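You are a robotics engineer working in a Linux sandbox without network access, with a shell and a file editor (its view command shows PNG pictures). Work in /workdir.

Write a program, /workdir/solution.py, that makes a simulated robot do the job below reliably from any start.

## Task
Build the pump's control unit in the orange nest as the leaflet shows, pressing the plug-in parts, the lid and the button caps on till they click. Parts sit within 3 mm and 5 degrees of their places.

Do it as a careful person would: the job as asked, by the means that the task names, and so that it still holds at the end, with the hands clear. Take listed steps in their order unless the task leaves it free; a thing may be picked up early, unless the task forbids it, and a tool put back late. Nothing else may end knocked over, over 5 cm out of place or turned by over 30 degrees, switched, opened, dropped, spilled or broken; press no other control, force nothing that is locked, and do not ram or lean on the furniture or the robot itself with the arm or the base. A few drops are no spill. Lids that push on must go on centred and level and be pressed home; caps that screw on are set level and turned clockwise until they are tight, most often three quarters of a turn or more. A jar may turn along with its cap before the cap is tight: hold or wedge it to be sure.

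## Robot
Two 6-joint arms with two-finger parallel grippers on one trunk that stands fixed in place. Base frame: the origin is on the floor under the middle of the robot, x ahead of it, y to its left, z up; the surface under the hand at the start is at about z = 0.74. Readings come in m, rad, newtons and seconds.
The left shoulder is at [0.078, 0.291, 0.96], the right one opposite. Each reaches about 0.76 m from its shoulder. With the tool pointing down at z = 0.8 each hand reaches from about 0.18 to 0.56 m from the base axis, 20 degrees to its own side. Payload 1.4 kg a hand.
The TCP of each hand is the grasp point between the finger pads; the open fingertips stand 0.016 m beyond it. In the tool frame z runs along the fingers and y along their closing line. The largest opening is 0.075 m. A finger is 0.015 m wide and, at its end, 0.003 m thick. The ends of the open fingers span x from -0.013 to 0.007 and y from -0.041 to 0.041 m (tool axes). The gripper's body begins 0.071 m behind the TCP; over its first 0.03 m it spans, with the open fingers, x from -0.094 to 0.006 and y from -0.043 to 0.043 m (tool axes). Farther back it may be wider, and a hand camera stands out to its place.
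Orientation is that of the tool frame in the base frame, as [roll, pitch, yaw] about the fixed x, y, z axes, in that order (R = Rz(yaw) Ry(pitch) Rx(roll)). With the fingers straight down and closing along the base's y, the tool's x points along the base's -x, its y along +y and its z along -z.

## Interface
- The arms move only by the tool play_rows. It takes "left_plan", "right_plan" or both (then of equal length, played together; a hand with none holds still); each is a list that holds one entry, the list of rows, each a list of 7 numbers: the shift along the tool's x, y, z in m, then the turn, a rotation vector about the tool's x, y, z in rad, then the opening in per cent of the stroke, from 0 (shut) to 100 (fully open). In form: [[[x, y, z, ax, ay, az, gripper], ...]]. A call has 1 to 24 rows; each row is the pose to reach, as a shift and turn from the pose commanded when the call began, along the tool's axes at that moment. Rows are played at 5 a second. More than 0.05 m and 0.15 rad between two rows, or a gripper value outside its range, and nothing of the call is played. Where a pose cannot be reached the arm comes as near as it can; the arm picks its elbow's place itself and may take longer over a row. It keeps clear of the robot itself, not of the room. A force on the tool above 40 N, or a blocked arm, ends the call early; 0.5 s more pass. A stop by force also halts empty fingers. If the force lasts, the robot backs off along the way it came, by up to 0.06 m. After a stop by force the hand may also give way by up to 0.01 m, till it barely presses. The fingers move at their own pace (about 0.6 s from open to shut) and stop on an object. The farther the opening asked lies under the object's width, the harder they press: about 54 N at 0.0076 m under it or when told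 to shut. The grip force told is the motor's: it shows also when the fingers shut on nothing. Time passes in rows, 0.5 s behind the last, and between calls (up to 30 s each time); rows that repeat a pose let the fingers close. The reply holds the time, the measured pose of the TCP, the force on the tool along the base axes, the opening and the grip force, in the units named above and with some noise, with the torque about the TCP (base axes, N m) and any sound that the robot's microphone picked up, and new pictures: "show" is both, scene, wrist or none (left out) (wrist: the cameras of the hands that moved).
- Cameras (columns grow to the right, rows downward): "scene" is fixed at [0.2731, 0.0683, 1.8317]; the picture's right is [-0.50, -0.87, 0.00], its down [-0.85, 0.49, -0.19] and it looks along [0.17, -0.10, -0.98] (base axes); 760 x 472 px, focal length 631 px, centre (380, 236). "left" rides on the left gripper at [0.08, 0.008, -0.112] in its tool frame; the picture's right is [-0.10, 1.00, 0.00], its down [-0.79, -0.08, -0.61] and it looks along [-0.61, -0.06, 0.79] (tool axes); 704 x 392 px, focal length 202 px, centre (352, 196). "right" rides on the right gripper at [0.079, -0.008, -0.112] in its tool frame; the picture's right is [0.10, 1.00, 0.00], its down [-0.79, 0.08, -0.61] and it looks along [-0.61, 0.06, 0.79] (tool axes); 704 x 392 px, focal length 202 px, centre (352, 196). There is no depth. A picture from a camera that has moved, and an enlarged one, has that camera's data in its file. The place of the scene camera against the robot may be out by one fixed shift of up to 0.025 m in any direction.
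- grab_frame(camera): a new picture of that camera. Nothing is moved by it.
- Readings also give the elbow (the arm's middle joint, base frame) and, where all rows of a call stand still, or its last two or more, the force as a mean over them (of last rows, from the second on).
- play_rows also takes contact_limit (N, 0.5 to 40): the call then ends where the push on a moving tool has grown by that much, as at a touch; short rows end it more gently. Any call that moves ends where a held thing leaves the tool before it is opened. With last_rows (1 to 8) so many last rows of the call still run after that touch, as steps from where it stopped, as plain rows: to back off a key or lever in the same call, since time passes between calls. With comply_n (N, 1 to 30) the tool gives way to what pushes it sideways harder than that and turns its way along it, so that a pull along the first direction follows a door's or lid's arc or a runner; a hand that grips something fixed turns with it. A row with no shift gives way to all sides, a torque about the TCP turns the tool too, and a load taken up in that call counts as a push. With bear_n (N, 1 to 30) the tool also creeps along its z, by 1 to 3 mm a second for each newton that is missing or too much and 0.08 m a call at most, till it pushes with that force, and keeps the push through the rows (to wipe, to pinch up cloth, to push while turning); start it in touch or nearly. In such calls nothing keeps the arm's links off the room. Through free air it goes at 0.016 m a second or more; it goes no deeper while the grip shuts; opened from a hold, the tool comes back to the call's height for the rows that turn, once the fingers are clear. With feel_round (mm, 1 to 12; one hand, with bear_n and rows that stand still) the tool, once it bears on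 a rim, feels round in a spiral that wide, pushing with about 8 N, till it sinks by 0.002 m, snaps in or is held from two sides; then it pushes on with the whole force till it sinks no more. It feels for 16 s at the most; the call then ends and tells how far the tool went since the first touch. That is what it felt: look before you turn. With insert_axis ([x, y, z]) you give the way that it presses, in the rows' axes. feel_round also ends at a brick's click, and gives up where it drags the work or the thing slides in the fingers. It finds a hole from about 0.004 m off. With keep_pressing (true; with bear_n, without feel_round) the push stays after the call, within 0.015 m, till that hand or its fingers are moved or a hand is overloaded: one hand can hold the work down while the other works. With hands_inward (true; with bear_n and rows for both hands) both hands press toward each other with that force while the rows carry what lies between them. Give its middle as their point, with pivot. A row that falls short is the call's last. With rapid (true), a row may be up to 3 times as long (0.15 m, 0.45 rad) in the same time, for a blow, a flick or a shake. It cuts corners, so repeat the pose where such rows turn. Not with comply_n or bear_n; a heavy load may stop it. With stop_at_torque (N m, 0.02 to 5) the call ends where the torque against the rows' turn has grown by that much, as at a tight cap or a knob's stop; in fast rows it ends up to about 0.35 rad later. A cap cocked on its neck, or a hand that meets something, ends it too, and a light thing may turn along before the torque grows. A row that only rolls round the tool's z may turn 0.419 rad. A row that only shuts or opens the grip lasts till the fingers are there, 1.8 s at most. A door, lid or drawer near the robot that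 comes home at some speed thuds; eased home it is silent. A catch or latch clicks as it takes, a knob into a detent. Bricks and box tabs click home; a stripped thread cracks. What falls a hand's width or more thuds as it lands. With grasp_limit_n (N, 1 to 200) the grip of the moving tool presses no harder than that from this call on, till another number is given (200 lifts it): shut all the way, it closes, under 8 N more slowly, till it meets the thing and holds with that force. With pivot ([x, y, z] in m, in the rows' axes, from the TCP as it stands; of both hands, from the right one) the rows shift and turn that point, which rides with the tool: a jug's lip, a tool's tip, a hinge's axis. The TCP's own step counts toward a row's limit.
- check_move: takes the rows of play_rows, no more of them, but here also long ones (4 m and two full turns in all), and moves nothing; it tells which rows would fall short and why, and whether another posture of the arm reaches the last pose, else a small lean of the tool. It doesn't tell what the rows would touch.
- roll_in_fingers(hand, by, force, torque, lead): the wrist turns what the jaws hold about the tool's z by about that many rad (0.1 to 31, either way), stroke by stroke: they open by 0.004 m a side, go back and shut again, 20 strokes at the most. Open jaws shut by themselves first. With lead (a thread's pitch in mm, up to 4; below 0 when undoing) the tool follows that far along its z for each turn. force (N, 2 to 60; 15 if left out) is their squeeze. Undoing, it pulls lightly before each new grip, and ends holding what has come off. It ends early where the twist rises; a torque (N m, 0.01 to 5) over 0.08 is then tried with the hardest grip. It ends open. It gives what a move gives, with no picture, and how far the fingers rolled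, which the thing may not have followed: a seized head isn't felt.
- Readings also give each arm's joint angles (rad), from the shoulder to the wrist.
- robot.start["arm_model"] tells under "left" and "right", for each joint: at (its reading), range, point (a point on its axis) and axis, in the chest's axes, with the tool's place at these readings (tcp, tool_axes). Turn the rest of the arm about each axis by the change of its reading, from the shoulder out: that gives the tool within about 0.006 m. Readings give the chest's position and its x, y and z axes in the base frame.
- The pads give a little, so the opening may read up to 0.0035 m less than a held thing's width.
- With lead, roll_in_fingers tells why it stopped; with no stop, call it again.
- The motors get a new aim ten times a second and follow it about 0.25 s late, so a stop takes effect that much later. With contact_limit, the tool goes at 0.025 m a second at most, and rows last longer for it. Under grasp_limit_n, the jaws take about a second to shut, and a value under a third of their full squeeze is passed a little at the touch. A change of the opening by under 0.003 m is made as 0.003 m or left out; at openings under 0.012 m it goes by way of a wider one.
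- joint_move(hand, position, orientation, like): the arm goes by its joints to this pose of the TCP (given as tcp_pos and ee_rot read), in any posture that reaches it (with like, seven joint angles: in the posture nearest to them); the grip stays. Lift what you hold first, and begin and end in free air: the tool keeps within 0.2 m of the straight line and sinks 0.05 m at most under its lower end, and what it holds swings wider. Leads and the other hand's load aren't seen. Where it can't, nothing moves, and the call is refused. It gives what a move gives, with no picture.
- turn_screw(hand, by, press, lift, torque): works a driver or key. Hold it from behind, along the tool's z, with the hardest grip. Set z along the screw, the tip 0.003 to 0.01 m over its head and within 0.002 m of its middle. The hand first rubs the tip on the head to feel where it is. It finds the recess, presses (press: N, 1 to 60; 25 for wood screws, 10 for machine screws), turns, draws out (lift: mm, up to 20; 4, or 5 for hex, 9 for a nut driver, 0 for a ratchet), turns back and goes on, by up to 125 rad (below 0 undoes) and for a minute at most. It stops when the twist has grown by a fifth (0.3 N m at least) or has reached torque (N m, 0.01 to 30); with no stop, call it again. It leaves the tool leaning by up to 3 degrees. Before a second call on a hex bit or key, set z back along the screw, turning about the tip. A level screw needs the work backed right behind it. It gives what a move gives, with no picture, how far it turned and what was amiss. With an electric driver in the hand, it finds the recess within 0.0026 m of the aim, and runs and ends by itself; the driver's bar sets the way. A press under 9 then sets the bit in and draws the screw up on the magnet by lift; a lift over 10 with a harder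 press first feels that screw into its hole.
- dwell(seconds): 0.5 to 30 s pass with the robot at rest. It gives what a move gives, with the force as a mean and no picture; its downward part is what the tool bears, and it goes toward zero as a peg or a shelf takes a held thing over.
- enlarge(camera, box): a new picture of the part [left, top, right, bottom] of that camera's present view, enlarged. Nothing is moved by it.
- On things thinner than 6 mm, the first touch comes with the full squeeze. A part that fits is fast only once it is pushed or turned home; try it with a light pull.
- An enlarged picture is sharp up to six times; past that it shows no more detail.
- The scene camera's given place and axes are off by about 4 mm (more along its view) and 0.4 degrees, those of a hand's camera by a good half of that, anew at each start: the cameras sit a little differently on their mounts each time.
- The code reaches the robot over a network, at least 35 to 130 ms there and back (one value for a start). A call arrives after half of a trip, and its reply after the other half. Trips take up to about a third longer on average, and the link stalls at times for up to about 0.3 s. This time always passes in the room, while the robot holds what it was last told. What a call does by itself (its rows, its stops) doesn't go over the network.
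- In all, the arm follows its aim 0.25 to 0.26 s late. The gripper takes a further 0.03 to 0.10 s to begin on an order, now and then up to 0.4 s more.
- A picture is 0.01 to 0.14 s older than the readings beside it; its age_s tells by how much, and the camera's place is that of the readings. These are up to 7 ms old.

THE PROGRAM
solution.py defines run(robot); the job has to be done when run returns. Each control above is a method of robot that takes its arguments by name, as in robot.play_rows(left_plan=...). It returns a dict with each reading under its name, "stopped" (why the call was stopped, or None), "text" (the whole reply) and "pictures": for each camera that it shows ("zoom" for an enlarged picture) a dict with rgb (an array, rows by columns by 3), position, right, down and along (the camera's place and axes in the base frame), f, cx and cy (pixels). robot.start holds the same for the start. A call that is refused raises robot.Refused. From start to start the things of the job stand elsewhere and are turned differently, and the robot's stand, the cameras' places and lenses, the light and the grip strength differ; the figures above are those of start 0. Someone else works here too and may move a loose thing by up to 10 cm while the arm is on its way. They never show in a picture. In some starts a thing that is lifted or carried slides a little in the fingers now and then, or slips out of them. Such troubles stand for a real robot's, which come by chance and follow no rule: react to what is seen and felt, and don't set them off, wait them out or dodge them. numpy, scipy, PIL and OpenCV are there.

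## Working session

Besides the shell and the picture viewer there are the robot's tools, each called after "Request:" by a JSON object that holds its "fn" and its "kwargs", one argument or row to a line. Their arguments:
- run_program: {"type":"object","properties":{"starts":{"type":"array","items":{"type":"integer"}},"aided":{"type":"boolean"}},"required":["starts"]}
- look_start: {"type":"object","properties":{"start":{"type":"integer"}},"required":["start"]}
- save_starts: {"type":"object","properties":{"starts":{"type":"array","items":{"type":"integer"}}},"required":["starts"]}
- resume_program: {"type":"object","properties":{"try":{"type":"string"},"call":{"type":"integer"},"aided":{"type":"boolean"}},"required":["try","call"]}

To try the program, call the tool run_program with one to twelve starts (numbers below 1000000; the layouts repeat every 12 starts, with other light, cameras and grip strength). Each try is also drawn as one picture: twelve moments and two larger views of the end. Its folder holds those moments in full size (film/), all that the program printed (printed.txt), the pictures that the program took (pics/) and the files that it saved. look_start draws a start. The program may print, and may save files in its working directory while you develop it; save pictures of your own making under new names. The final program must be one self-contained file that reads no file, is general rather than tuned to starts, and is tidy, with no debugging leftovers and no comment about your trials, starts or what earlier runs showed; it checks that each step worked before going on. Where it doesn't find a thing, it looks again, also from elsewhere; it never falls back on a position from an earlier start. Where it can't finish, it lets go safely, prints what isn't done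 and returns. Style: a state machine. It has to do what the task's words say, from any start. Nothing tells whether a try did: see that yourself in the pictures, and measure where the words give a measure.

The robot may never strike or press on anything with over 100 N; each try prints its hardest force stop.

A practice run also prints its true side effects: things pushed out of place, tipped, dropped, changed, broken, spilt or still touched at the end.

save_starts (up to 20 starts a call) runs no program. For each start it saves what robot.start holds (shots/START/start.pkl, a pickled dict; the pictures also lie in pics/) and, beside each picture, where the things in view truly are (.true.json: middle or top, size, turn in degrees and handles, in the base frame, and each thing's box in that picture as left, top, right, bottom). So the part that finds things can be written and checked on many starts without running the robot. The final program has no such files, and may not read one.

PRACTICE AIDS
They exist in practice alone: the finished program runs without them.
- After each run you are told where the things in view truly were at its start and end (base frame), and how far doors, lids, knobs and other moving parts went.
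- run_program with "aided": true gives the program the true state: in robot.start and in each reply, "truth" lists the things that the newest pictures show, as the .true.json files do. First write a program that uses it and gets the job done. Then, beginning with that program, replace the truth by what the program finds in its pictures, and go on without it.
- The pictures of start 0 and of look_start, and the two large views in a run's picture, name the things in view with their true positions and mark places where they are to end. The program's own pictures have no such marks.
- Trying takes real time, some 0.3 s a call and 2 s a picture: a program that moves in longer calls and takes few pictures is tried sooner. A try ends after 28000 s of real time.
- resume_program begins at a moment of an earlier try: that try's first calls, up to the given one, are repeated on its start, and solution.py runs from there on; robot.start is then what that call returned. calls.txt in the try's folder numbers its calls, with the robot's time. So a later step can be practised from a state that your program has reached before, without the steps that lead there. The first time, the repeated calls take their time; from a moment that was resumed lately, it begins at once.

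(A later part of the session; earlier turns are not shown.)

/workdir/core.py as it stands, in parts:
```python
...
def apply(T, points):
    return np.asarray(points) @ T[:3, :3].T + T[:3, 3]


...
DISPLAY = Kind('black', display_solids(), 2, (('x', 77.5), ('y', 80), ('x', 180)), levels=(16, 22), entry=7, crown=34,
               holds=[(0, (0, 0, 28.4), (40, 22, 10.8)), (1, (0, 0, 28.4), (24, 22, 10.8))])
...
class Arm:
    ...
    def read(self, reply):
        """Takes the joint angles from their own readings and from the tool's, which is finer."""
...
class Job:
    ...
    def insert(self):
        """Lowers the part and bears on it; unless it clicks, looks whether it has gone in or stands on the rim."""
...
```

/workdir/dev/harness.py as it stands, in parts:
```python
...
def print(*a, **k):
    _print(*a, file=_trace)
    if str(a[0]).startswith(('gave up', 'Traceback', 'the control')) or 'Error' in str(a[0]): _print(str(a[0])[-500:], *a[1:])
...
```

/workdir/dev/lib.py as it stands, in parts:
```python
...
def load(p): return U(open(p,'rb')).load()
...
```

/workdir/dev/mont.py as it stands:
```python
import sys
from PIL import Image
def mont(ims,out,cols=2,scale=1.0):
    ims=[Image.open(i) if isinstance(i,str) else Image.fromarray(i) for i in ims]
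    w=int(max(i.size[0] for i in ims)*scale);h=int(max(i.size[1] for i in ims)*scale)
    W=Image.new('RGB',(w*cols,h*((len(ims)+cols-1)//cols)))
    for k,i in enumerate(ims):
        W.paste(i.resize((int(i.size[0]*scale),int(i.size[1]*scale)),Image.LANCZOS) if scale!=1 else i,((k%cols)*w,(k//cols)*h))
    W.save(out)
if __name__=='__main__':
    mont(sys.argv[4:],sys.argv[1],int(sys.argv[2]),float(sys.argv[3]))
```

View /workdir/v/o.png

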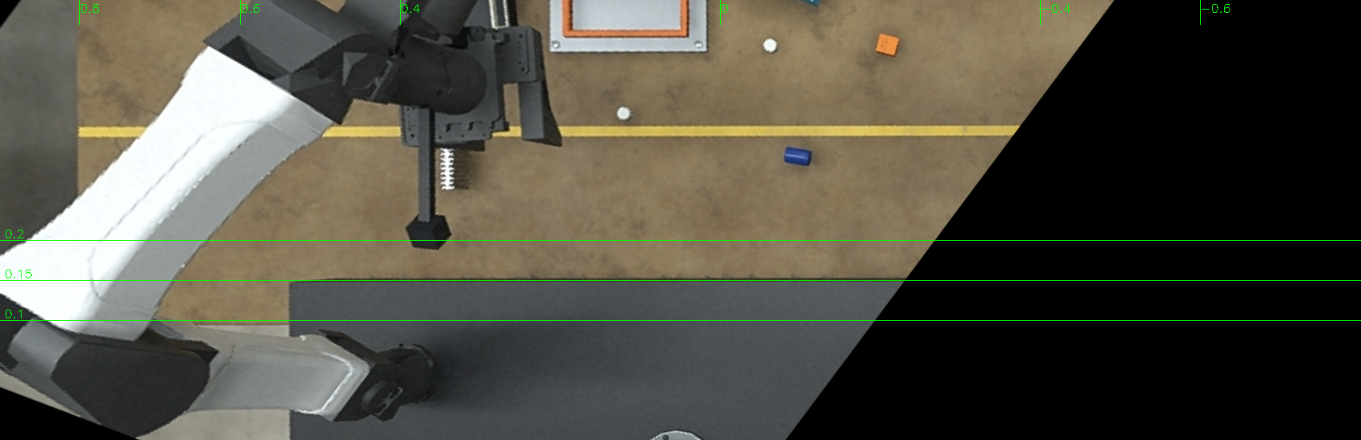

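```bash
cd /workdir/dev && cat > /tmp/a.py <<'EOF'
import sys; sys.path.insert(0,'/workdir/dev')
from lib import *
import re
for s in (91,79,55,43):
    d=f'/workdir/runs/030_start{s}'
    tr=open(d+'/trace.txt').read()
    marks=re.findall(r'\[(\d+) [^\]]*\] (\w+) display',tr)
    marks=[m for m in marks if int(m[0])>95]
    print(s,marks)
    log,truth=pickle.load(open(d+'/log.pkl','rb'))
    c=int([m for m in marks if m[1]=='set_down'][0][0]);job=load(f'{d}/state_{c:04d}.pkl')[0]
    print('  target',apply(job.step.target,DISPLAY.middle)*1000,'tilt',math.degrees(math.acos(job.step.target[2,2])),'w',job.step.width*1000)
    c0=int([m for m in marks if m[1]=='pick'][0][0])
    print('  widths',[(l[0],round(l[3]['right_gripper_width']*1000)) for l in log if l[0]>c0 and l[1]=='play_rows'][:24])
    print('  truth',[(cc,t['centre'],t['tilt']) for cc,t in truth['number display'] if cc>c0][:4])
EOF
python3 /tmp/a.py
```

```text
91 [('105', 'fetch'), ('105', 'pick'), ('116', 'carry'), ('116', 'put_aside'), ('118', 'set_down'), ('126', 'look'), ('128', 'choose')]
  target [ 320.   -260.    749.43] tilt 77.50000043871752 w 49.91172018628973
  widths [(106, 75), (108, 65), (109, 65), (110, 65), (111, 65), (112, 65), (113, 65), (114, 65), (115, 10), (116, 10), (117, 10), (118, 10), (119, 10), (120, 10), (121, 10), (122, 10), (123, 10), (124, 65), (125, 65), (126, 65), (127, 75)]
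  truth [(106, [0.693, -0.021, 0.749], 77), (107, [0.693, -0.021, 0.749], 77), (108, [0.693, -0.021, 0.749], 77), (109, [0.693, -0.021, 0.749], 77)]
79 [('105', 'fetch'), ('105', 'pick'), ('119', 'carry'), ('119', 'put_aside'), ('121', 'set_down'), ('128', 'look'), ('131', 'choose'), ('131', 'look'), ('134', 'choose')]
  target [ 320.   -270.    749.43] tilt 77.50000327132527 w 49.97817956515406
  widths [(106, 75), (108, 65), (109, 65), (110, 65), (111, 65), (112, 65), (113, 65), (114, 65), (115, 65), (116, 65), (117, 65), (118, 10), (119, 10), (120, 10), (121, 10), (122, 10), (123, 10), (124, 10), (125, 10), (126, 10), (127, 65), (128, 65), (129, 75), (132, 75)]
  truth [(106, [0.693, -0.021, 0.749], 77), (107, [0.693, -0.021, 0.749], 77), (108, [0.693, -0.021, 0.749], 77), (109, [0.693, -0.021, 0.749], 77)]
55 [('104', 'fetch'), ('104', 'pick'), ('116', 'carry'), ('116', 'put_aside'), ('118', 'set_down'), ('125', 'look'), ('128', 'choose'), ('128', 'look'), ('131', 'choose')]
  target [ 320.   -270.    749.43] tilt 77.50000536809871 w 50.03117129137762
  widths [(105, 75), (107, 65), (108, 65), (109, 65), (110, 65), (111, 65), (112, 65), (113, 65), (114, 65), (115, 10), (116, 10), (117, 10), (118, 10), (119, 10), (120, 10), (121, 10), (122, 10), (123, 10), (124, 65), (125, 65), (126, 75), (129, 75), (130, 75)]
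  truth [(105, [0.693, -0.021, 0.749], 77), (106, [0.693, -0.021, 0.749], 77), (107, [0.693, -0.021, 0.749], 77), (108, [0.693, -0.021, 0.749], 77)]
43 [('102', 'fetch'), ('102', 'pick'), ('111', 'carry'), ('111', 'put_aside'), ('113', 'set_down'), ('131', 'look'), ('133', 'choose')]
  target [ 320.   -270.    749.43] tilt 77.50000046483453 w 50.04943672803792
  widths [(103, 75), (105, 65), (106, 65), (107, 65), (108, 65), (109, 65), (110, 10), (111, 10), (112, 10), (113, 10), (114, 10), (115, 10), (116, 10), (117, 10), (118, 10), (119, 10), (120, 10), (121, 10), (122, 10), (123, 10), (124, 10), (125, 10), (126, 10), (127, 10)]
  truth [(103, [0.693, -0.021, 0.749], 77), (104, [0.693, -0.021, 0.749], 77), (105, [0.693, -0.021, 0.749], 77), (106, [0.693, -0.021, 0.749], 77)]
```

```bash
cd /workdir && ls && md5sum v/final_A.py solution.py && wc -l src/*.py && diff -r src v/src_A && echo same
```

```text
__pycache__
build.sh
core.py
dev
pics
runs
shots
solution.py
src
start0
v
a729e4432062763f69e3217185975609  v/final_A.py
89a4c82d03150dd091cddb56671dd0b7  solution.py
    89 src/1_geo.py
   161 src/2_solid.py
   150 src/3_parts.py
   350 src/4_vision.py
   385 src/5_arm.py
   271 src/6_plan.py
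   771 src/7_job.py
  2177 total
same
```

```bash
cd /workdir && cat src/6_plan.py
```

```text
# ---------------------------------------------------------------- planning

PAD = np.array([-0.002, 0, 0.009])
WIDER_TO_PICK, WIDER_TO_RELEASE = 0.015, 0.009
REGRIP_COST, TIGHT_COST = 2.5, 30
LEEWAY = 3.5 * MM
BEND_TO_INSERT = 16 * DEG
REGRIP_SPOTS = ((0.37, 0.3), (0.34, 0), (0.37, -0.3))


def furniture(nest, points):
    """Heights over the bench to keep above: the leaflet and cartons behind the nest, the bench's edges, the stand."""
    x, y, _ = np.moveaxis(apply(inv(nest), points), -1, 0)
    leaflet = np.clip(2 * (y - 0.195), 0, 0.3) * (np.abs(x) < 0.23)
    edges = 0.02 * ((points[..., 0] < 0.19) | (np.abs(x) > 0.67))
    return np.max([leaflet, 0.16 * (y > 0.26), edges, stand(points)], axis=0)


def bench_grid(cell):
    x, y = np.meshgrid(np.arange(0.1, 0.9, cell), np.arange(-0.75, 0.75, cell), indexing='ij')
    return np.stack([x, y, np.full(x.shape, BENCH)], -1)


class Relief:
    """The height of everything on the bench, in cells of a millimetre."""

    GRID = bench_grid(MM)

    def __init__(self, nest, bodies):
        self.exact = (BENCH + furniture(nest, self.GRID)).astype(np.float32)
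        for solids, T in bodies:
            corners = apply(T, corners_of(solids))
            (i0, j0), (i1, j1) = self.cell(corners.min(0)), self.cell(corners.max(0))
            cells = self.GRID[i0:i1 + 1, j0:j1 + 1]
            eye = T[:3, 3] + 100 * UP
            rays = unit(cells.reshape(-1, 3) - eye)
            heights = (eye[2] + rays[:, 2] * cast([(solids, T)], eye, rays)[0]).reshape(cells.shape[:2])
            self.exact[i0:i1 + 1, j0:j1 + 1] = np.maximum(self.exact[i0:i1 + 1, j0:j1 + 1], heights)
        self.grown = np.array([cv2.dilate(self.exact, cv2.getStructuringElement(cv2.MORPH_ELLIPSE, (n, n)))
                               for n in (5, 15, 2, 7)])

    def cell(self, points):
        index = np.rint((points[..., :2] - self.GRID[0, 0, :2]) / MM).astype(int)
        return np.clip(index, 0, np.array(self.exact.shape) - 1)

    def clearance(self, tools, openings, made):
        """The least spare room under the fingertips, and under the rest of the gripper.

        A grip that is made already has used up its margin for error, so it needs less."""
        far = HULL_MARGINS > 3.5 * MM
        tips, rest = np.empty((2, len(tools)))
        for first in range(0, len(tools), 2000):
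            some = slice(first, first + 2000)
            T = tools[some]
            points = HULL @ T[:, :3, :3].transpose(0, 2, 1) + T[:, None, :3, 3]
            points += HULL_SIDES[:, None] * (T[:, :3, 1] * openings[some, None] / 2)[:, None]
            index = self.cell(points)
            spare = points[..., 2] - HULL_MARGINS - self.grown[far + 2 * made[some, None], index[..., 0], index[..., 1]]
            spare += LEEWAY * made[some, None]
            tips[some], rest[some] = spare[:, ~far].min(1), spare[:, far].min(1)
        return tips, rest

    def under(self, point, eye, kind):
        """What a part lies on, if its middle is seen in line with a point."""
        reach, half = int(0.7 * kind.radius / MM), (kind.hi - kind.lo).min() / 2
        heights = np.arange(BENCH + 0.06 + half, BENCH, -2 * MM)
        middles = eye + np.outer(heights - eye[2], (point - eye) / (point - eye)[2])
        for middle, (i, j) in zip(middles, self.cell(middles)):
            if middle[2] - half <= np.percentile(self.exact[i - reach:i + reach, j - reach:j + reach], 75):
                break
        return middle - half * UP

    def free_spots(self, radius, wishes):
        """A clear spot on the bench near each wished one."""
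        free = cv2.distanceTransform((self.exact < BENCH + MM).astype(np.uint8), cv2.DIST_L2, 5)[::10, ::10] * MM
        cells, spots = self.GRID[::10, ::10], []
        for wish in wishes:
            merit = np.minimum(free - radius, 0.09) - 0.3 * np.linalg.norm(cells[..., :2] - wish, axis=-1)
            reach = np.hypot(cells[..., 0] - shoulder(1)[0], np.abs(cells[..., 1]) - shoulder(1)[1])
            merit -= 2 * (free < radius + 0.015) + (np.abs(reach - 0.36) > 0.14)
            spots.append(cells[np.unravel_index(merit.argmax(), merit.shape)])
        return spots


@functools.cache
def grips_for(kind):
    """Ways to hold a part: tool poses in its frame, widths and costs.

    For each direction of the fingers it keeps the firmest pinches that stay clear of two
    floors at once, a floor being the bench in one of the part's rests or one of its levels."""
    pad = MM * np.array([(x, 0, z) for z in np.arange(0, 15.7, 1.5)
                         for x in np.arange(4.75, -7 - 0.85 * (15.7 - z), -1.5)])
    floors = [(rest @ pose(rot('z', half)))[2] for rest in kind.rests for half in (0, math.pi)]
    floors = np.array(floors + [(0, 0, 1, -level) for level in kind.levels])
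    pairs = np.array(list(itertools.combinations_with_replacement(range(len(floors)), 2)))
    tools, widths, costs = [], [], []
    for axis, middle, size, *weakness in kind.holds:
        middle, size = np.array(middle) * MM, np.array(size) * MM
        closing, a, b = np.roll(np.eye(3), -axis, axis=0)
        along_a, along_b = (np.linspace(-1, 1, 15) * (size @ e / 2 + 2 * MM) for e in (a, b))
        offsets = (along_a[:, None, None] * a + along_b[:, None] * b).reshape(-1, 3)
        for angle, flip in itertools.product(np.arange(0, 360, 5) * DEG, (1, -1)):
            z = math.cos(angle) * a + math.sin(angle) * b
            R = np.c_[np.cross(flip * closing, z), flip * closing, z]
            touch = offsets[:, None] + (pad - PAD) @ R.T
            inside = (np.abs(touch) <= size / 2).all(2)
            count = np.maximum(inside.sum(1), 1)
            off_centre = np.linalg.norm((touch * inside[..., None]).sum(1), axis=1) / count
            cost = np.where(count >= 8, 35 / count + off_centre / 0.015, np.inf)
            tcp = middle + offsets - R @ PAD
            lowest = (hull(size[axis] + WIDER_TO_PICK) @ R.T @ floors[:, :3].T - HULL_MARGINS[:, None]).min(0)
            clear = (tcp @ floors[:, :3].T + floors[:, 3] + lowest > 0.2 * MM).T
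            table = np.where(clear[pairs[:, 0]] & clear[pairs[:, 1]], cost, np.inf)
            for k in set(table.argmin(1)[np.isfinite(table.min(1))]):
                points = apply(pose(R, tcp[k]), [hull(size[axis] + by) for by in (WIDER_TO_PICK, WIDER_TO_RELEASE)])
                if all((solid.distance(points) > np.minimum(HULL_MARGINS, 4 * MM)).all() for solid in kind.solids):
                    tools.append(pose(R, tcp[k]))
                    widths.append(size[axis])
                    costs.append(cost[k] + sum(weakness))
    return np.array(tools), np.array(widths), np.array(costs)


def effort(arm, tools, widths, wider, relief, made=False, inserting=False):
    """How awkward tool poses are for an arm: infinite where it can't reach them or would touch something.

    The fingers have to be clear both at the width that they hold and opened that much wider."""
    made, q = np.broadcast_to(made, len(tools)), arm.rough_joints(tools)
    cost = arm.strain(q, np.where(made, 0.02, 0.08))
    if inserting:
        cost[arm.bend(q) < BEND_TO_INSERT * np.where(made, 0.75, 1)] = np.inf
    for opening in (np.minimum(widths + wider, WIDEST), widths):
        some = np.flatnonzero(np.isfinite(cost))
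        tips, rest = relief.clearance(tools[some], opening[some], made[some])
        cost[some] += np.where(np.minimum(tips, rest) >= 0, 0.75 * ramp(rest, 0.012, 0) ** 2, np.inf)
    cost[some] += 1.5 * (arm.room(arm.rough_joints(shifted(tools[some], 0.03 * UP))) < 0.04)
    return cost + 0.5 * (np.arccos(np.clip(-tools[:, 2, 2], -1, 1)) / (45 * DEG)) ** 2


class Step:
    """One carry: the arm and grip, the part's pose at each end, and whether it ends at the seat."""

    def __init__(self, arm, grip, width, source, target, final):
        self.arm, self.grip, self.width = arm, grip, width
        self.source, self.target, self.final = source, target, final


def grip_costs(kind, poses, arms, relief, holding=None, inserting=False):
    """For poses of a part that rest alike: the costs by pose, arm and grip, and which of its turns gives them."""
    grips, widths, _ = grips_with(kind, holding)
    up = (poses[0] @ kind.turns[:, None] @ grips)[..., 2, :]
    low = up[..., 3] + (up[..., :3] @ HULL[::7].T).min(-1)
    turn, grip = np.nonzero((np.abs(up[..., 1]) < 0.2) & (up[..., 2] < -0.4) & (low > BENCH))
    tools = (poses[:, None] @ kind.turns[turn] @ grips[grip]).reshape(-1, 4, 4)
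    setting = (np.tile(widths[grip], len(poses)), WIDER_TO_RELEASE if inserting else WIDER_TO_PICK, relief,
               np.tile(grip == len(grips_for(kind)[0]), len(poses)), inserting)
    tilt, sight = np.arccos(np.clip(-tools[:, 2, :3] @ np.array([UP, unit(PAD - CAMERA)]).T, -1, 1)).T
    extra = 7 * (tilt / (45 * DEG)) ** 2 + 1.5 * (sight / (70 * DEG)) ** 2
    extra += 2 * kind.round * ramp(sight, 25 * DEG, 10 * DEG)
    extra = np.where(tilt < 38 * DEG, extra, np.inf) if inserting else 0
    costs = np.full((len(poses), len(arms), len(kind.turns), len(grips)), np.inf, np.float32)
    for k, arm in enumerate(arms):
        costs[:, k, turn, grip] = (effort(arm, tools, *setting) + extra).reshape(len(poses), -1)
    return costs.min(2), costs.argmin(2)


def grips_with(kind, holding):
    """The grips for a part, and last the one that holds it now, if any."""
    if holding is None:
        return grips_for(kind)
    return [np.concatenate([known, [made]]) for known, made in zip(grips_for(kind), (holding.grip, holding.width, 0.5))]


def plan_step(kind, source, seat, arms, relief, holding=None):
    """The first carry of the cheapest series that brings a part to its seat, or None.

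    holding is a Step whose grip is made already."""
    grips, widths, firmness = grips_with(kind, holding)
    start, start_turn = grip_costs(kind, source[None], arms, relief, holding)
    if holding:
        start[:], start_turn[:] = np.inf, 0
        start[0, arms.index(holding.arm), -1] = 0
    targets, (ends, turns) = seat[None], grip_costs(kind, seat[None], arms, relief, holding, True)
    onward = np.zeros(1)
    if not (start + ends + firmness).min() < (ends + firmness).min() + REGRIP_COST + 1:
        spots = relief.free_spots(kind.radius, REGRIP_SPOTS)
        for rest in kind.rests:
            poses = np.array([kind.placed(rest, spot, yaw) for spot in spots for yaw in kind.headings(rest, 20 * DEG)])
            costs, best = grip_costs(kind, poses, arms, relief, holding)
            targets, ends, turns = np.r_[targets, poses], np.r_[ends, costs], np.r_[turns, best]
        onward = np.r_[0, np.full(len(targets) - 1, np.inf)]
        for _ in range(5):
            carried = (ends + onward[:, None, None]).min(0) + firmness
            if holding:
                carried[:, -1] = np.inf
            onward[1:] = REGRIP_COST + (ends[1:] + carried).min((1, 2))
    total = start + firmness + ends + onward[:, None, None]
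    target, arm, grip = np.unravel_index(total.argmin(), total.shape)
    if np.isinf(total[target, arm, grip]):
        return None
    return Step(arms[arm], grips[grip], widths[grip], source @ kind.turns[start_turn[0, arm, grip]],
                targets[target] @ kind.turns[turns[target, arm, grip]], target == 0)


def leaning_tools(step):
    """Tool orientations with a level closing line, and the lowest point of the fingertips in each."""
    leans, yaws = np.array(list(itertools.product(range(-10, 57, step), range(0, 360, step)))).T
    R = Rotation.from_euler('yz', np.c_[-leans, yaws], degrees=True).as_matrix() @ DOWN
    return R, np.outer(np.clip(leans, -6, 5), (MM, 0, 0)) + (0, 0, 15.7 * MM)


def poses_of(R, points):
    T = np.tile(np.eye(4), (len(R), 1, 1))
    T[:, :3, :3], T[:, :3, 3] = R, points
    return T


def plan_pinch(kind, source, arms, relief):
    """A Step without a target that just takes hold of a part, even askew, or None. The relief includes the part.

    Where there is no other way, it opens the fingers less wide and leaves them less room."""
    R, tips = leaning_tools(3)
    closing, best = R[:, :, 1] @ source[:3, :3], (np.inf, None)
    for tight, (_, middle, size, *_), arm, rise in itertools.product((False, True), kind.holds, arms, (-4, -1, 2, 4)):
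        if tight and best[0] < TIGHT_COST:
            break
        middle = apply(source, np.array(middle) * MM)
        widths = np.abs(closing) @ size * MM if kind.large else np.ptp(closing @ kind.corners.T, axis=1)
        widths -= 5 * MM * tight
        to_tips = R[:, :, 2] * (1, 1, 0) * 0.009 + UP * (R[:, 2] * tips).sum(1)[:, None]
        tools = poses_of(R, middle + rise * MM * UP - to_tips)
        costs = effort(arm, tools, widths + WIDER_TO_PICK, 0, relief, tight) + 0.3 * rise + TIGHT_COST * tight
        costs += 4 * np.abs(closing).sum(1) + np.where(widths + WIDER_TO_PICK > WIDEST, np.inf, 0)
        k = costs.argmin()
        if costs[k] < best[0]:
            best = costs[k], Step(arm, inv(source) @ tools[k], widths[k], source, None, False)
    return best[1]


def plan_push(point, arms, relief):
    """The arm, its shut fingers' lowest point and the tool's pose for pressing on a point, or None."""
    R, tips = leaning_tools(5)
    tools = poses_of(R, point - (R @ tips[..., None])[..., 0])
    costs = np.array([effort(arm, tools, np.zeros(len(R)), 0, relief) + 12 * (1 + R[:, 2, 2]) for arm in arms])
    arm, best = np.unravel_index(costs.argmin(), costs.shape)
    return (arms[arm], tips[best], tools[best]) if np.isfinite(costs.min()) else None


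def rested(kind, T, leeway=6 * MM):
    """The pose put exactly on the bench if no corner has to go far for that, else T itself."""
    ups = np.array([(rest @ turn)[2, :3] for rest in kind.rests for turn in kind.turns])
    up = T[:3, :3] @ ups[np.argmax(ups @ T[2, :3])]
    level = turned(T, np.cross(up, UP), apply(T, kind.middle))
    level = shifted(level, (BENCH - apply(level, kind.corners)[:, 2].min()) * UP)
    return level if (apply(T, kind.corners) - apply(level, kind.corners))[:, 2].max() < leeway and up[2] > 0.95 else T


def viewpoints(arm, point, distance, level, nest):
    """Postures from which the camera sees a point ahead of the fingers: joints, lines of sight and costs."""
    angles = np.array(list(itertools.product(range(-105, 106, 15), range(-40, 41, 10), range(-60, 21, 8))))
    toward = point - shoulder(arm.side)
    R = rot('z', math.atan2(toward[1], toward[0])) @ Rotation.from_euler('zxy', angles, degrees=True).as_matrix() @ DOWN
    sight = R @ rot('y', -15 * DEG)[:, 2]
    tools = poses_of(R, point - distance * sight - R @ CAMERA)
    q = arm.rough_joints(tools)
    points = hull(WIDEST)[::5] @ R.transpose(0, 2, 1) + tools[:, None, :3, 3]
    floor = level if nest is None else np.maximum(level, BENCH + 0.04 + furniture(nest, points + (0.02, 0, 0)))
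    good = np.isfinite(arm.strain(q)) & (arm.bend(q) > 12 * DEG) & (sight[:, 2] < -0.55)
    good &= (points[..., 2] > floor).all(1) & (points[..., 0] > 0.17).all(1)
    return q[good], sight[good], arm.strain(q[good])
```

```bash
cd /workdir && cat src/7_job.py | head -420
```

```text
# ---------------------------------------------------------------- the job

PARKED = np.array([0.55, 0.0, 1.55, 1.35, 0, 0])
NEST_DEPTHS = (0, 0.014, -0.014, 0.028, -0.028, 0.042)
SURE = 0.45
SLANTS = np.array([rot('z', k * 30 * DEG) @ rot('y', 32 * DEG) @ -UP for k in range(12)])
# Where to aim a part, attempt by attempt, in units of its play: along the way that it skids on a rim, and across.
# Aimed a little short, it skids into its seat.
AIMS = np.array([(-0.55, 0), (-0.8, 0), (-1.4, 0), (-0.6, 0.8), (-0.6, -0.8), (0.3, 0), (-2.2, 0)])
TILTS = np.array([rot('z', k * 2 * math.pi / count)[0] * angle * DEG
                  for angle, count in ((0, 1), (15, 6), (31, 12)) for k in range(count)])


def best_of(findings):
    """The pose with the highest score, and that score."""
    return max(findings, key=lambda finding: finding[1])


class GiveUp(Exception):
    """The job can't be finished."""


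class Part:
    def __init__(self, name, kind, base, seat):
        self.name, self.kind, self.base, self.seat = name, kind, base, pose(None, np.array(seat) * MM)
        self.pose = None      # where it lies, once recognised
        self.leads = []       # where it may lie, likeliest first
        self.refuted = []     # where it was looked for in vain
        self.place = None     # its pose in the nest's frame, once built in
        self.faith = 0.0      # how sure we are which end of it is the top
        self.clicked = False
        self.vetted = False   # whether it is known to be within reach at its turn
        self.tries = {}

    def count(self, what, limit):
        self.tries[what] = self.tries.get(what, 0) + 1
        if self.tries[what] > limit:
            raise GiveUp(f'too many {what} for the {self.name}')
        return self.tries[what]


class Job:
    """The state machine: each state is a method that returns the next state."""

    def __init__(self, robot):
        self.robot = robot
        self.arms = [Arm(robot, hand) for hand in SIDE]
        self.parts = {step[0]: Part(*step) for step in LEAFLET}
        self.nest, self.sightings, self.stops = None, [], 0
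        self.arm = self.part = self.step = self.in_hand = self.pinched = self.station = self.correction = None
        self.aims = []

    def run(self, state):
        while state:
            try:
                state = state()
            except Interrupted as reason:
                print('move interrupted:', reason)
                state = self.recover

    # -------- what is where

    def level(self):
        """The height above which the hands travel."""
        return BENCH + (0.088 if self.parts['lid'].place is not None else 0.068)

    def built(self, nest=None):
        nest = self.nest if nest is None else nest
        return [(NEST.solids, nest)] + [(part.kind.solids, nest @ part.place)
                                        for part in self.parts.values() if part.place is not None]

    def loose(self):
        """The other parts that have been recognised on the bench."""
        return [(part.kind.solids, part.pose) for part in self.parts.values()
                if part is not self.part and part.place is None and part.pose is not None]

    def relief(self, *more):
        guessed = [([Drum('hidden', (0, 0), part.kind.radius / MM + 3, (0, part.kind.hi[2] / MM))],
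                    pose(None, part.leads[0])) for part in self.parts.values()
                   if part is not self.part and part.place is None and part.pose is None and part.leads]
        return Relief(self.nest, self.built() + self.loose() + guessed + list(more))

    def seat(self, nest):
        base = self.parts.get(self.part.base)
        return nest @ (base.place if base else np.eye(4)) @ self.part.seat

    def around(self):
        return [self.arm.fingers()] + self.built() + self.loose()

    def on_nest(self, kind, T):
        """Whether a loose part lies on the nest or on what is in it, so that it may lie at any height and slant."""
        return (np.abs(apply(inv(self.nest) @ T, kind.corners)[:, :2]) < NEST.hi[:2]).all(1).any()

    def lying(self, kind, T):
        return T if self.on_nest(kind, T) else rested(kind, T)

    # -------- moving to look

    def park(self, arm):
        arm.travel(PARKED * (arm.side, 1, 1, 1, 1, 1), self.level() + 0.05)

    def use(self, arm):
        if self.arm not in (None, arm):
            self.park(self.arm)
        self.arm = arm

    def view(self, point, distance, sights=-UP, arms=None, liking=None):
        """Brings a hand's camera to look at a point, as nearly along one of the lines of sight as it easily can."""
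        options = []
        for arm, further in itertools.product(arms or self.arms, (0, 0.05, 0.12)):
            q, lines, cost = viewpoints(arm, point, distance + further, self.level(), self.nest)
            cost += 12 * (1 - lines @ np.atleast_2d(sights).T).min(1) + 15 * further + 0.5 * (self.arm is not arm)
            cost += liking(q) if liking else 0.15 * np.abs(q - arm.q).sum(1)
            if len(q):
                options.append((cost.min(), arm, q[cost.argmin()]))
        if not options:
            return False
        _, arm, q = min(options, key=lambda option: option[0])
        self.use(arm)
        arm.opening = WIDEST
        arm.travel(q, self.level())
        return True

    # -------- states: getting ready

    def prepare(self):
        for arm in self.arms:
            picture = arm.develop(self.robot.start['pictures'][arm.hand])
            uv = picture.project(bench_grid(0.01)[15:60, 25:125])
            seen = picture.contains(uv) & (uv[..., 1] < 0.43 * picture.size[1])
            arm.gain = (BENCH_COLOUR / np.median(picture.sample(uv)[seen], axis=0)).astype(np.float32)
        for arm in sorted(self.arms, key=lambda arm: -arm.side * arm.q[0]):
            arm.jump(PARKED * (arm.side, 1, 1, 1, 1, 1))
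        return self.calibrate

    def calibrate(self):
        """Finds each arm's joint offsets and camera mount from several views of the nest."""
        for arm in self.arms[::-1]:
            self.find_nest(arm)
            self.find_fingers(arm)
            self.adjust()
            used = [arm.q]
            while sum(sighting[0] is arm for sighting in self.sightings) < 7 and len(used) < 12:
                def novelty(q):
                    return -6 * np.linalg.norm((q[:, None] - used) * (1.5, 1.5, 1.5, 1, 1, 0.5), axis=2).min(1)

                self.view(self.nest[:3, 3], (0.25, 0.31)[len(used) % 2], arms=[arm], liking=novelty)
                used.append(arm.q)
                self.sight_nest(arm)
        return self.survey

    def find_nest(self, arm):
        aims = [(x, y, BENCH) for x in (0.52, 0.4, 0.62) for y in (0.05, -0.15, 0.25)]
        for aim in ([] if self.nest is None else [self.nest[:3, 3]]) + aims:
            if self.view(np.array(aim), 0.36, arms=[arm]):
                picture = arm.frame()
                for _, point in spot(NEST, picture, resemblance(NEST, picture), bench_grid(2 * MM))[:2]:
                    self.view(point, 0.33, arms=[arm])
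                    picture = arm.zoom(point[None], NEST.radius + 0.04)
                    setting = picture, [arm.fingers()], 0.06, (30, 30, 15, 5, 5, 20)
                    T, score = best_of(recognise(NEST, np.r_[point[:2], BENCH + dz], *setting) for dz in NEST_DEPTHS)
                    if score > SURE + 0.1:
                        T = T @ NEST.turns[int(T[0, 1] < 0)]
                        self.sightings.append((arm, arm.q + arm.slack, inv(picture.T) @ T))
                        self.nest = T if self.nest is None else self.nest
                        return
        raise GiveUp('the nest was not found')

    def sight_nest(self, arm):
        picture = arm.zoom(apply(self.nest, NEST.corners), 0.015)
        for dz in NEST_DEPTHS:
            for T in search(alone(NEST), [shifted(self.nest, dz * UP)], picture, [arm.fingers()], 0.04):
                T, share = fit(alone(NEST), T, picture, [arm.fingers()], (15, 15, 15, 3, 3, 3), 8 * MM)
                if share > SURE + 0.1:
                    self.sightings.append((arm, arm.q + arm.slack, inv(picture.T) @ T))
                    return self.adjust()

    def find_fingers(self, arm):
        fingers = [(gripper_solids(arm.width), np.eye(4))]
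        picture = arm.zoom(apply(arm.tool(), [(0, y, z) for y in (-0.05, 0.05) for z in (0.016, -0.035)]), 0.005)
        T, share = fit(fingers, arm.tool(), picture, [], (3, 3, 3, 0.1, 0.1, 0.1), 8 * MM)
        if share > SURE:
            arm.mount = arm.seen_mount = inv(T) @ picture.T

    def adjust(self):
        """The arms' errors, the camera mounts and the nest's pose that best explain all sightings of the nest.

        However far the joints are off, each hand reads nearly true just over the bench ahead of its shoulder."""
        spread = np.repeat([2.5 * DEG, 15 * MM, 0.4 * MM, 0.2 * DEG], (6, 3, 3, 3))
        noise = np.tile(np.repeat([0.7 * MM, 0.2 * DEG], 3), len(self.sightings))
        flexed = [flexure(arm.side, q) for arm, q, _ in self.sightings]
        trusted = [pose(DOWN, (0.375, 0.3 * arm.side, 0.79)) for arm in self.arms]

        def take(x):
            for arm, values in zip(self.arms, x[3:].reshape(2, -1) * spread):
                arm.offsets, arm.shift, arm.mount = values[:6], values[6:9], from_twist(values[9:]) @ arm.seen_mount
            self.nest = NEST.placed(NEST.rests[0], (x[0], x[1], BENCH), x[2])

        def errors(x):
            take(x)
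            misfit = np.array([to_twist(inv(self.nest) @ arm.frames(q, flex)[6] @ arm.mount @ seen)
                               for (arm, q, seen), flex in zip(self.sightings, flexed)]).ravel() / noise
            off = [(arm.tool(joints_for(arm.side, T)) - T)[:3, 3] / MM + 0.7 * UP for arm, T in zip(self.arms, trusted)]
            return np.r_[misfit / (1 + (misfit / 3) ** 2) ** 0.25, np.ravel(off) / 1.2, x[3:]]

        first = np.r_[self.nest[:2, 3], math.atan2(self.nest[1, 0], self.nest[0, 0]), np.zeros(30)]
        take(least_squares(errors, first, x_scale=np.r_[0.01, 0.01, 0.03, np.ones(30)], max_nfev=12).x)

    # -------- states: finding parts

    def survey(self):
        """Looks over the whole bench; each round does so from other places."""
        rounds = self.part.count('surveys', 4) if self.part else 0
        aside = (0, 0.12, -0.12)[rounds % 3]
        pictures = []
        aims = ((-0.29, 0.1), (-0.29, -0.17), (0, -0.2), (0.3, -0.17), (0.3, 0.1), (0, 0.12))
        for x, y in aims:
            if self.view(apply(self.nest, (x + aside, y, -0.008)), 0.38 - 0.02 * rounds,
                         liking=lambda q: 2 * np.abs(q[:, 0] + q[:, 5])):
                pictures.append((self.arm.frame(), self.arm.fingers()))
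        if self.part:
            self.part.refuted = []
        self.take_stock(pictures, [part for part in self.parts.values() if part.place is None and part.pose is None])
        return self.search_tops if self.part and 'carries' in self.part.tries else self.choose

    def take_stock(self, pictures, parts):
        """Updates these parts from wide pictures: the large ones are recognised, the small ones get leads."""
        grid = bench_grid(2 * MM)
        free = furniture(self.nest, grid + (0.015, 0, 0)) == 0
        for part in sorted(parts, key=lambda part: -part.kind.radius):
            found = []
            known = self.built() + [(other.kind.solids, other.pose) for other in self.parts.values()
                                    if other.place is None and other.pose is not None]
            for picture, fingers in pictures:
                like = resemblance(part.kind, picture) * (1 - picture.covered([fingers] + known))
                like[int(0.62 * len(like)):] = 0
                found += [(strength, np.r_[point[:2], BENCH], picture, fingers)
                          for strength, point in spot(part.kind, picture, like, grid, free)
                          if picture.grain(point) < 3 * MM]
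            found.sort(key=lambda lead: -lead[0])
            part.leads = []
            for _, point, _, _ in found:
                if all(np.linalg.norm(point - other) > 0.02 for other in part.leads + part.refuted):
                    part.leads.append(point)
            del part.leads[4:]
            for _, point, picture, fingers in found[:3] if part.kind.large else []:
                T, score = recognise(part.kind, point, picture, [fingers] + known, 0.04)
                if score > SURE and not self.on_nest(part.kind, T):
                    part.pose = rested(part.kind, T)
                    break
        first, second = (part for part in self.parts.values() if part.kind is WHITE_CAP)
        if first in parts and second in parts:
            second.leads = second.leads[1:] + second.leads[:1]

    def choose(self):
        """Finds all parts first, then fetches those that the work will put out of reach, then builds in the next."""
        left = [part for part in self.parts.values() if part.place is None]
        if not left:
            return self.finish
        for self.part in left:
            promising = self.part.leads and self.part.tries.get('looks', 0) < 4
            if self.part.pose is None and (self.part is left[0] or promising):
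                return self.look
        for turn, self.part in enumerate(left):
            if self.part.pose is not None and not self.part.vetted:
                self.part.vetted = True
                in_the_way = self.on_nest(self.part.kind, self.part.pose)
                if turn and (in_the_way or not self.within_reach(left[:turn], left[turn + 1:])):
                    return self.fetch
        self.part = left[0]
        return self.plan

    def within_reach(self, earlier, later):
        """Whether the part can be gripped once the earlier ones are built in."""
        def final(part):
            return final(self.parts[part.base]) @ part.seat if part.base in self.parts else self.nest @ part.seat

        bodies = [(part.kind.solids, final(part)) for part in earlier]
        bodies += [(part.kind.solids, part.pose) for part in later if part.pose is not None]
        kind, relief = self.part.kind, Relief(self.nest, self.built() + bodies)
        return grip_costs(kind, self.lying(kind, self.part.pose)[None], self.arms, relief)[0].min() < 8

    def look(self):
        """Looks closely at the part's best lead, at a slant against the glare; if in doubt from other sides too."""
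        part, kind = self.part, self.part.kind
        if not part.leads:
            return self.survey
        part.count('looks', 30)
        point, sights = part.leads.pop(0), SLANTS
        for _ in range(3):
            if not self.view(point, 0.3 if kind.large else 0.23, sights):
                break
            picture = self.arm.zoom(point[None], kind.radius + 0.025)
            T, score = recognise(kind, point, picture, self.around(), 0.025)
            if score < SURE + 0.1 and 'carries' in part.tries:
                askew = self.recognise_askew(point + kind.middle, picture)
                T, score = askew if askew[1] > score + 0.15 else (T, score)
            if score > SURE:
                return self.found(T, picture)
            if score < 0.25:
                break
            sights = sights[np.argsort(sights @ (point - picture.eye))[:-4]]
        part.refuted.append(point)
        elsewhere = part.leads
        self.take_stock([(self.arm.frame(), self.arm.fingers())], [part])
        part.leads = elsewhere[:1] + part.leads[:1] + elsewhere[1:]
        return self.choose

    def recognise_askew(self, point, picture):
        """Recognises the part where it may lie on other things, at any slant."""
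        kind = self.part.kind
        point = self.relief().under(point, picture.eye, kind)
        reach = 0.6 * kind.radius + 0.008
        return recognise(kind, point, picture, self.around(), reach, (20, 20, 10, 10, 10, 20), TILTS)

    def search_tops(self):
        """Looks for a part that may have fallen onto the nest or a large part: its colour where that shouldn't be."""
        part, kind, grid = self.part, self.part.kind, bench_grid(2 * MM) + 0.02 * UP
        part.count('searches', 12)
        tops = [(other.kind, other.pose) for other in self.parts.values()
                if other.place is None and other.pose is not None and other.kind.large and not kind.large]
        for top, place in [(NEST, self.nest)] + (tops if 'surveys' in part.tries else []):
            near = (np.abs(apply(inv(place), grid) - top.middle) < top.hi - top.middle + 0.02 + kind.radius).all(-1)
            sights, others = unit(SLANTS - 0.6 * UP), [body for body in self.loose() if body[1] is not place]
            for _ in range(3 if part.pose is None else 0):
                if not self.view(place[:3, 3], 0.28, sights):
                    break
                wide = self.arm.frame()
                like = resemblance(kind, wide) if kind.large else strangeness(kind, wide, self.built() + self.loose())
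                like *= 1 - wide.covered([self.arm.fingers()] + others)
                for _, point in [lead for lead in spot(kind, wide, like, grid, near) if lead[0] > 0.06][:3]:
                    picture = self.arm.zoom(point[None], kind.radius + 0.025)
                    T, score = self.recognise_askew(point, picture)
                    if score > SURE:
                        return self.found(T, picture)
                sights = sights[np.argsort(sights @ (place[:3, 3] - wide.eye))[:-4]]
        return self.choose

    def found(self, T, picture):
        part = self.part
        part.pose, part.refuted, part.vetted, part.faith = self.lying(part.kind, T), [], False, 0.0
        return self.choose if self.top_known(picture) else self.look_for_top

    def top_known(self, picture):
        """Turns the part's pose end for end if its marks say so; tells whether its top is known."""
        part, kind = self.part, self.part.kind
        if not len(kind.marks):
            return True
        other = part.pose @ turned(np.eye(4), (0, math.pi, 0), kind.middle)
        news = marks_seen(kind, part.pose, picture, self.around()) - marks_seen(kind, other, picture, self.around())
        part.faith = news + part.faith * (0.6 if news < 0 else 1)
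        if part.faith < 0:
            part.pose = other
        part.faith = min(abs(part.faith), 1.5)
        return part.faith > 0.6

    def look_for_top(self):
        part, kind = self.part, self.part.kind
        middle = apply(part.pose, kind.middle)
        end = part.pose[:3, 2] * np.sign(part.pose[:3, 2] @ (middle - shoulder(self.arm.side)))
        for way in (1, -1):
            if self.view(middle, 0.21, unit(0.8 * way * end * (1, 1, 0) - UP)):
                picture = self.find_again()
                if picture is None:
                    return self.lost
                if self.top_known(picture):
                    break
        return self.choose

    def find_again(self):
        """Refines the pose of the part where it was last seen; returns the picture, or None if it isn't there."""
        part, kind = self.part, self.part.kind
        picture = self.arm.zoom(apply(part.pose, kind.corners), 0.012)
        guesses = [turned(part.pose, UP * angle * DEG, apply(part.pose, kind.middle)) for angle in (0, -6, 6, -14, 14)]
        askew = self.lying(kind, part.pose) is part.pose
        best, doubt = (0, None), (6, 6, 4, 5, 5, 10) if askew else (6, 6, 0.8, 0.5, 0.5, 10)
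        for T in [part.pose] + search(alone(kind), guesses, picture, self.around(), 0.012)[:2]:
            T, share = fit_part(kind, T, picture, self.around(), doubt, 3 * MM)
            score = share * ramp(plausibility(kind, T, picture, self.around()), 0.1, 0.35)
            best = max(best, (score, T), key=lambda found: found[0])
        if best[0] < SURE - 0.03 * min(part.tries.get('plans', 0), 4):
            return None
        part.pose = best[1]
        return picture

    def lost(self):
        """The part isn't where it should be: look for it round about."""
        part = self.part
        point = np.r_[apply(part.pose, part.kind.middle)[:2], BENCH]
        self.arm.load, self.in_hand, part.pose, part.refuted = np.zeros((0, 3)), None, None, []
        part.leads = [point]
        if self.view(point, 0.36):
            self.take_stock([(self.arm.frame(), self.arm.fingers())], [part])
            part.leads.sort(key=lambda lead: np.linalg.norm(lead - point) > 0.13)
            if part.pose is not None:
                part.leads, part.pose = [np.r_[apply(part.pose, part.kind.middle)[:2], BENCH]] + part.leads, None
                return self.look
        return self.search_tops if np.linalg.norm(point - self.nest[:3, 3]) < 0.11 + part.kind.radius else self.choose

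    # -------- states: fetching

    def plan(self):
        part = self.part
        part.count('plans', 24)
        source = self.lying(part.kind, part.pose)
        self.step = plan_step(part.kind, source, self.seat(self.nest), self.arms, self.relief())
        if self.step is None:
            return self.fetch
        part.pose = self.step.source
        return self.pick

    def fetch(self):
        """Plans to bring the part nearer in any grip, or first a neighbour that is in the way."""
        part = self.part
        part.count('fetches', 6)
        lying = [other for other in self.parts.values() if other.place is None and other.pose is not None]
        for self.part in sorted(lying, key=lambda other: np.linalg.norm((other.pose - part.pose)[:3, 3])):
            self.step = plan_pinch(part.kind, part.pose, self.arms, self.relief((part.kind.solids, part.pose)))
```

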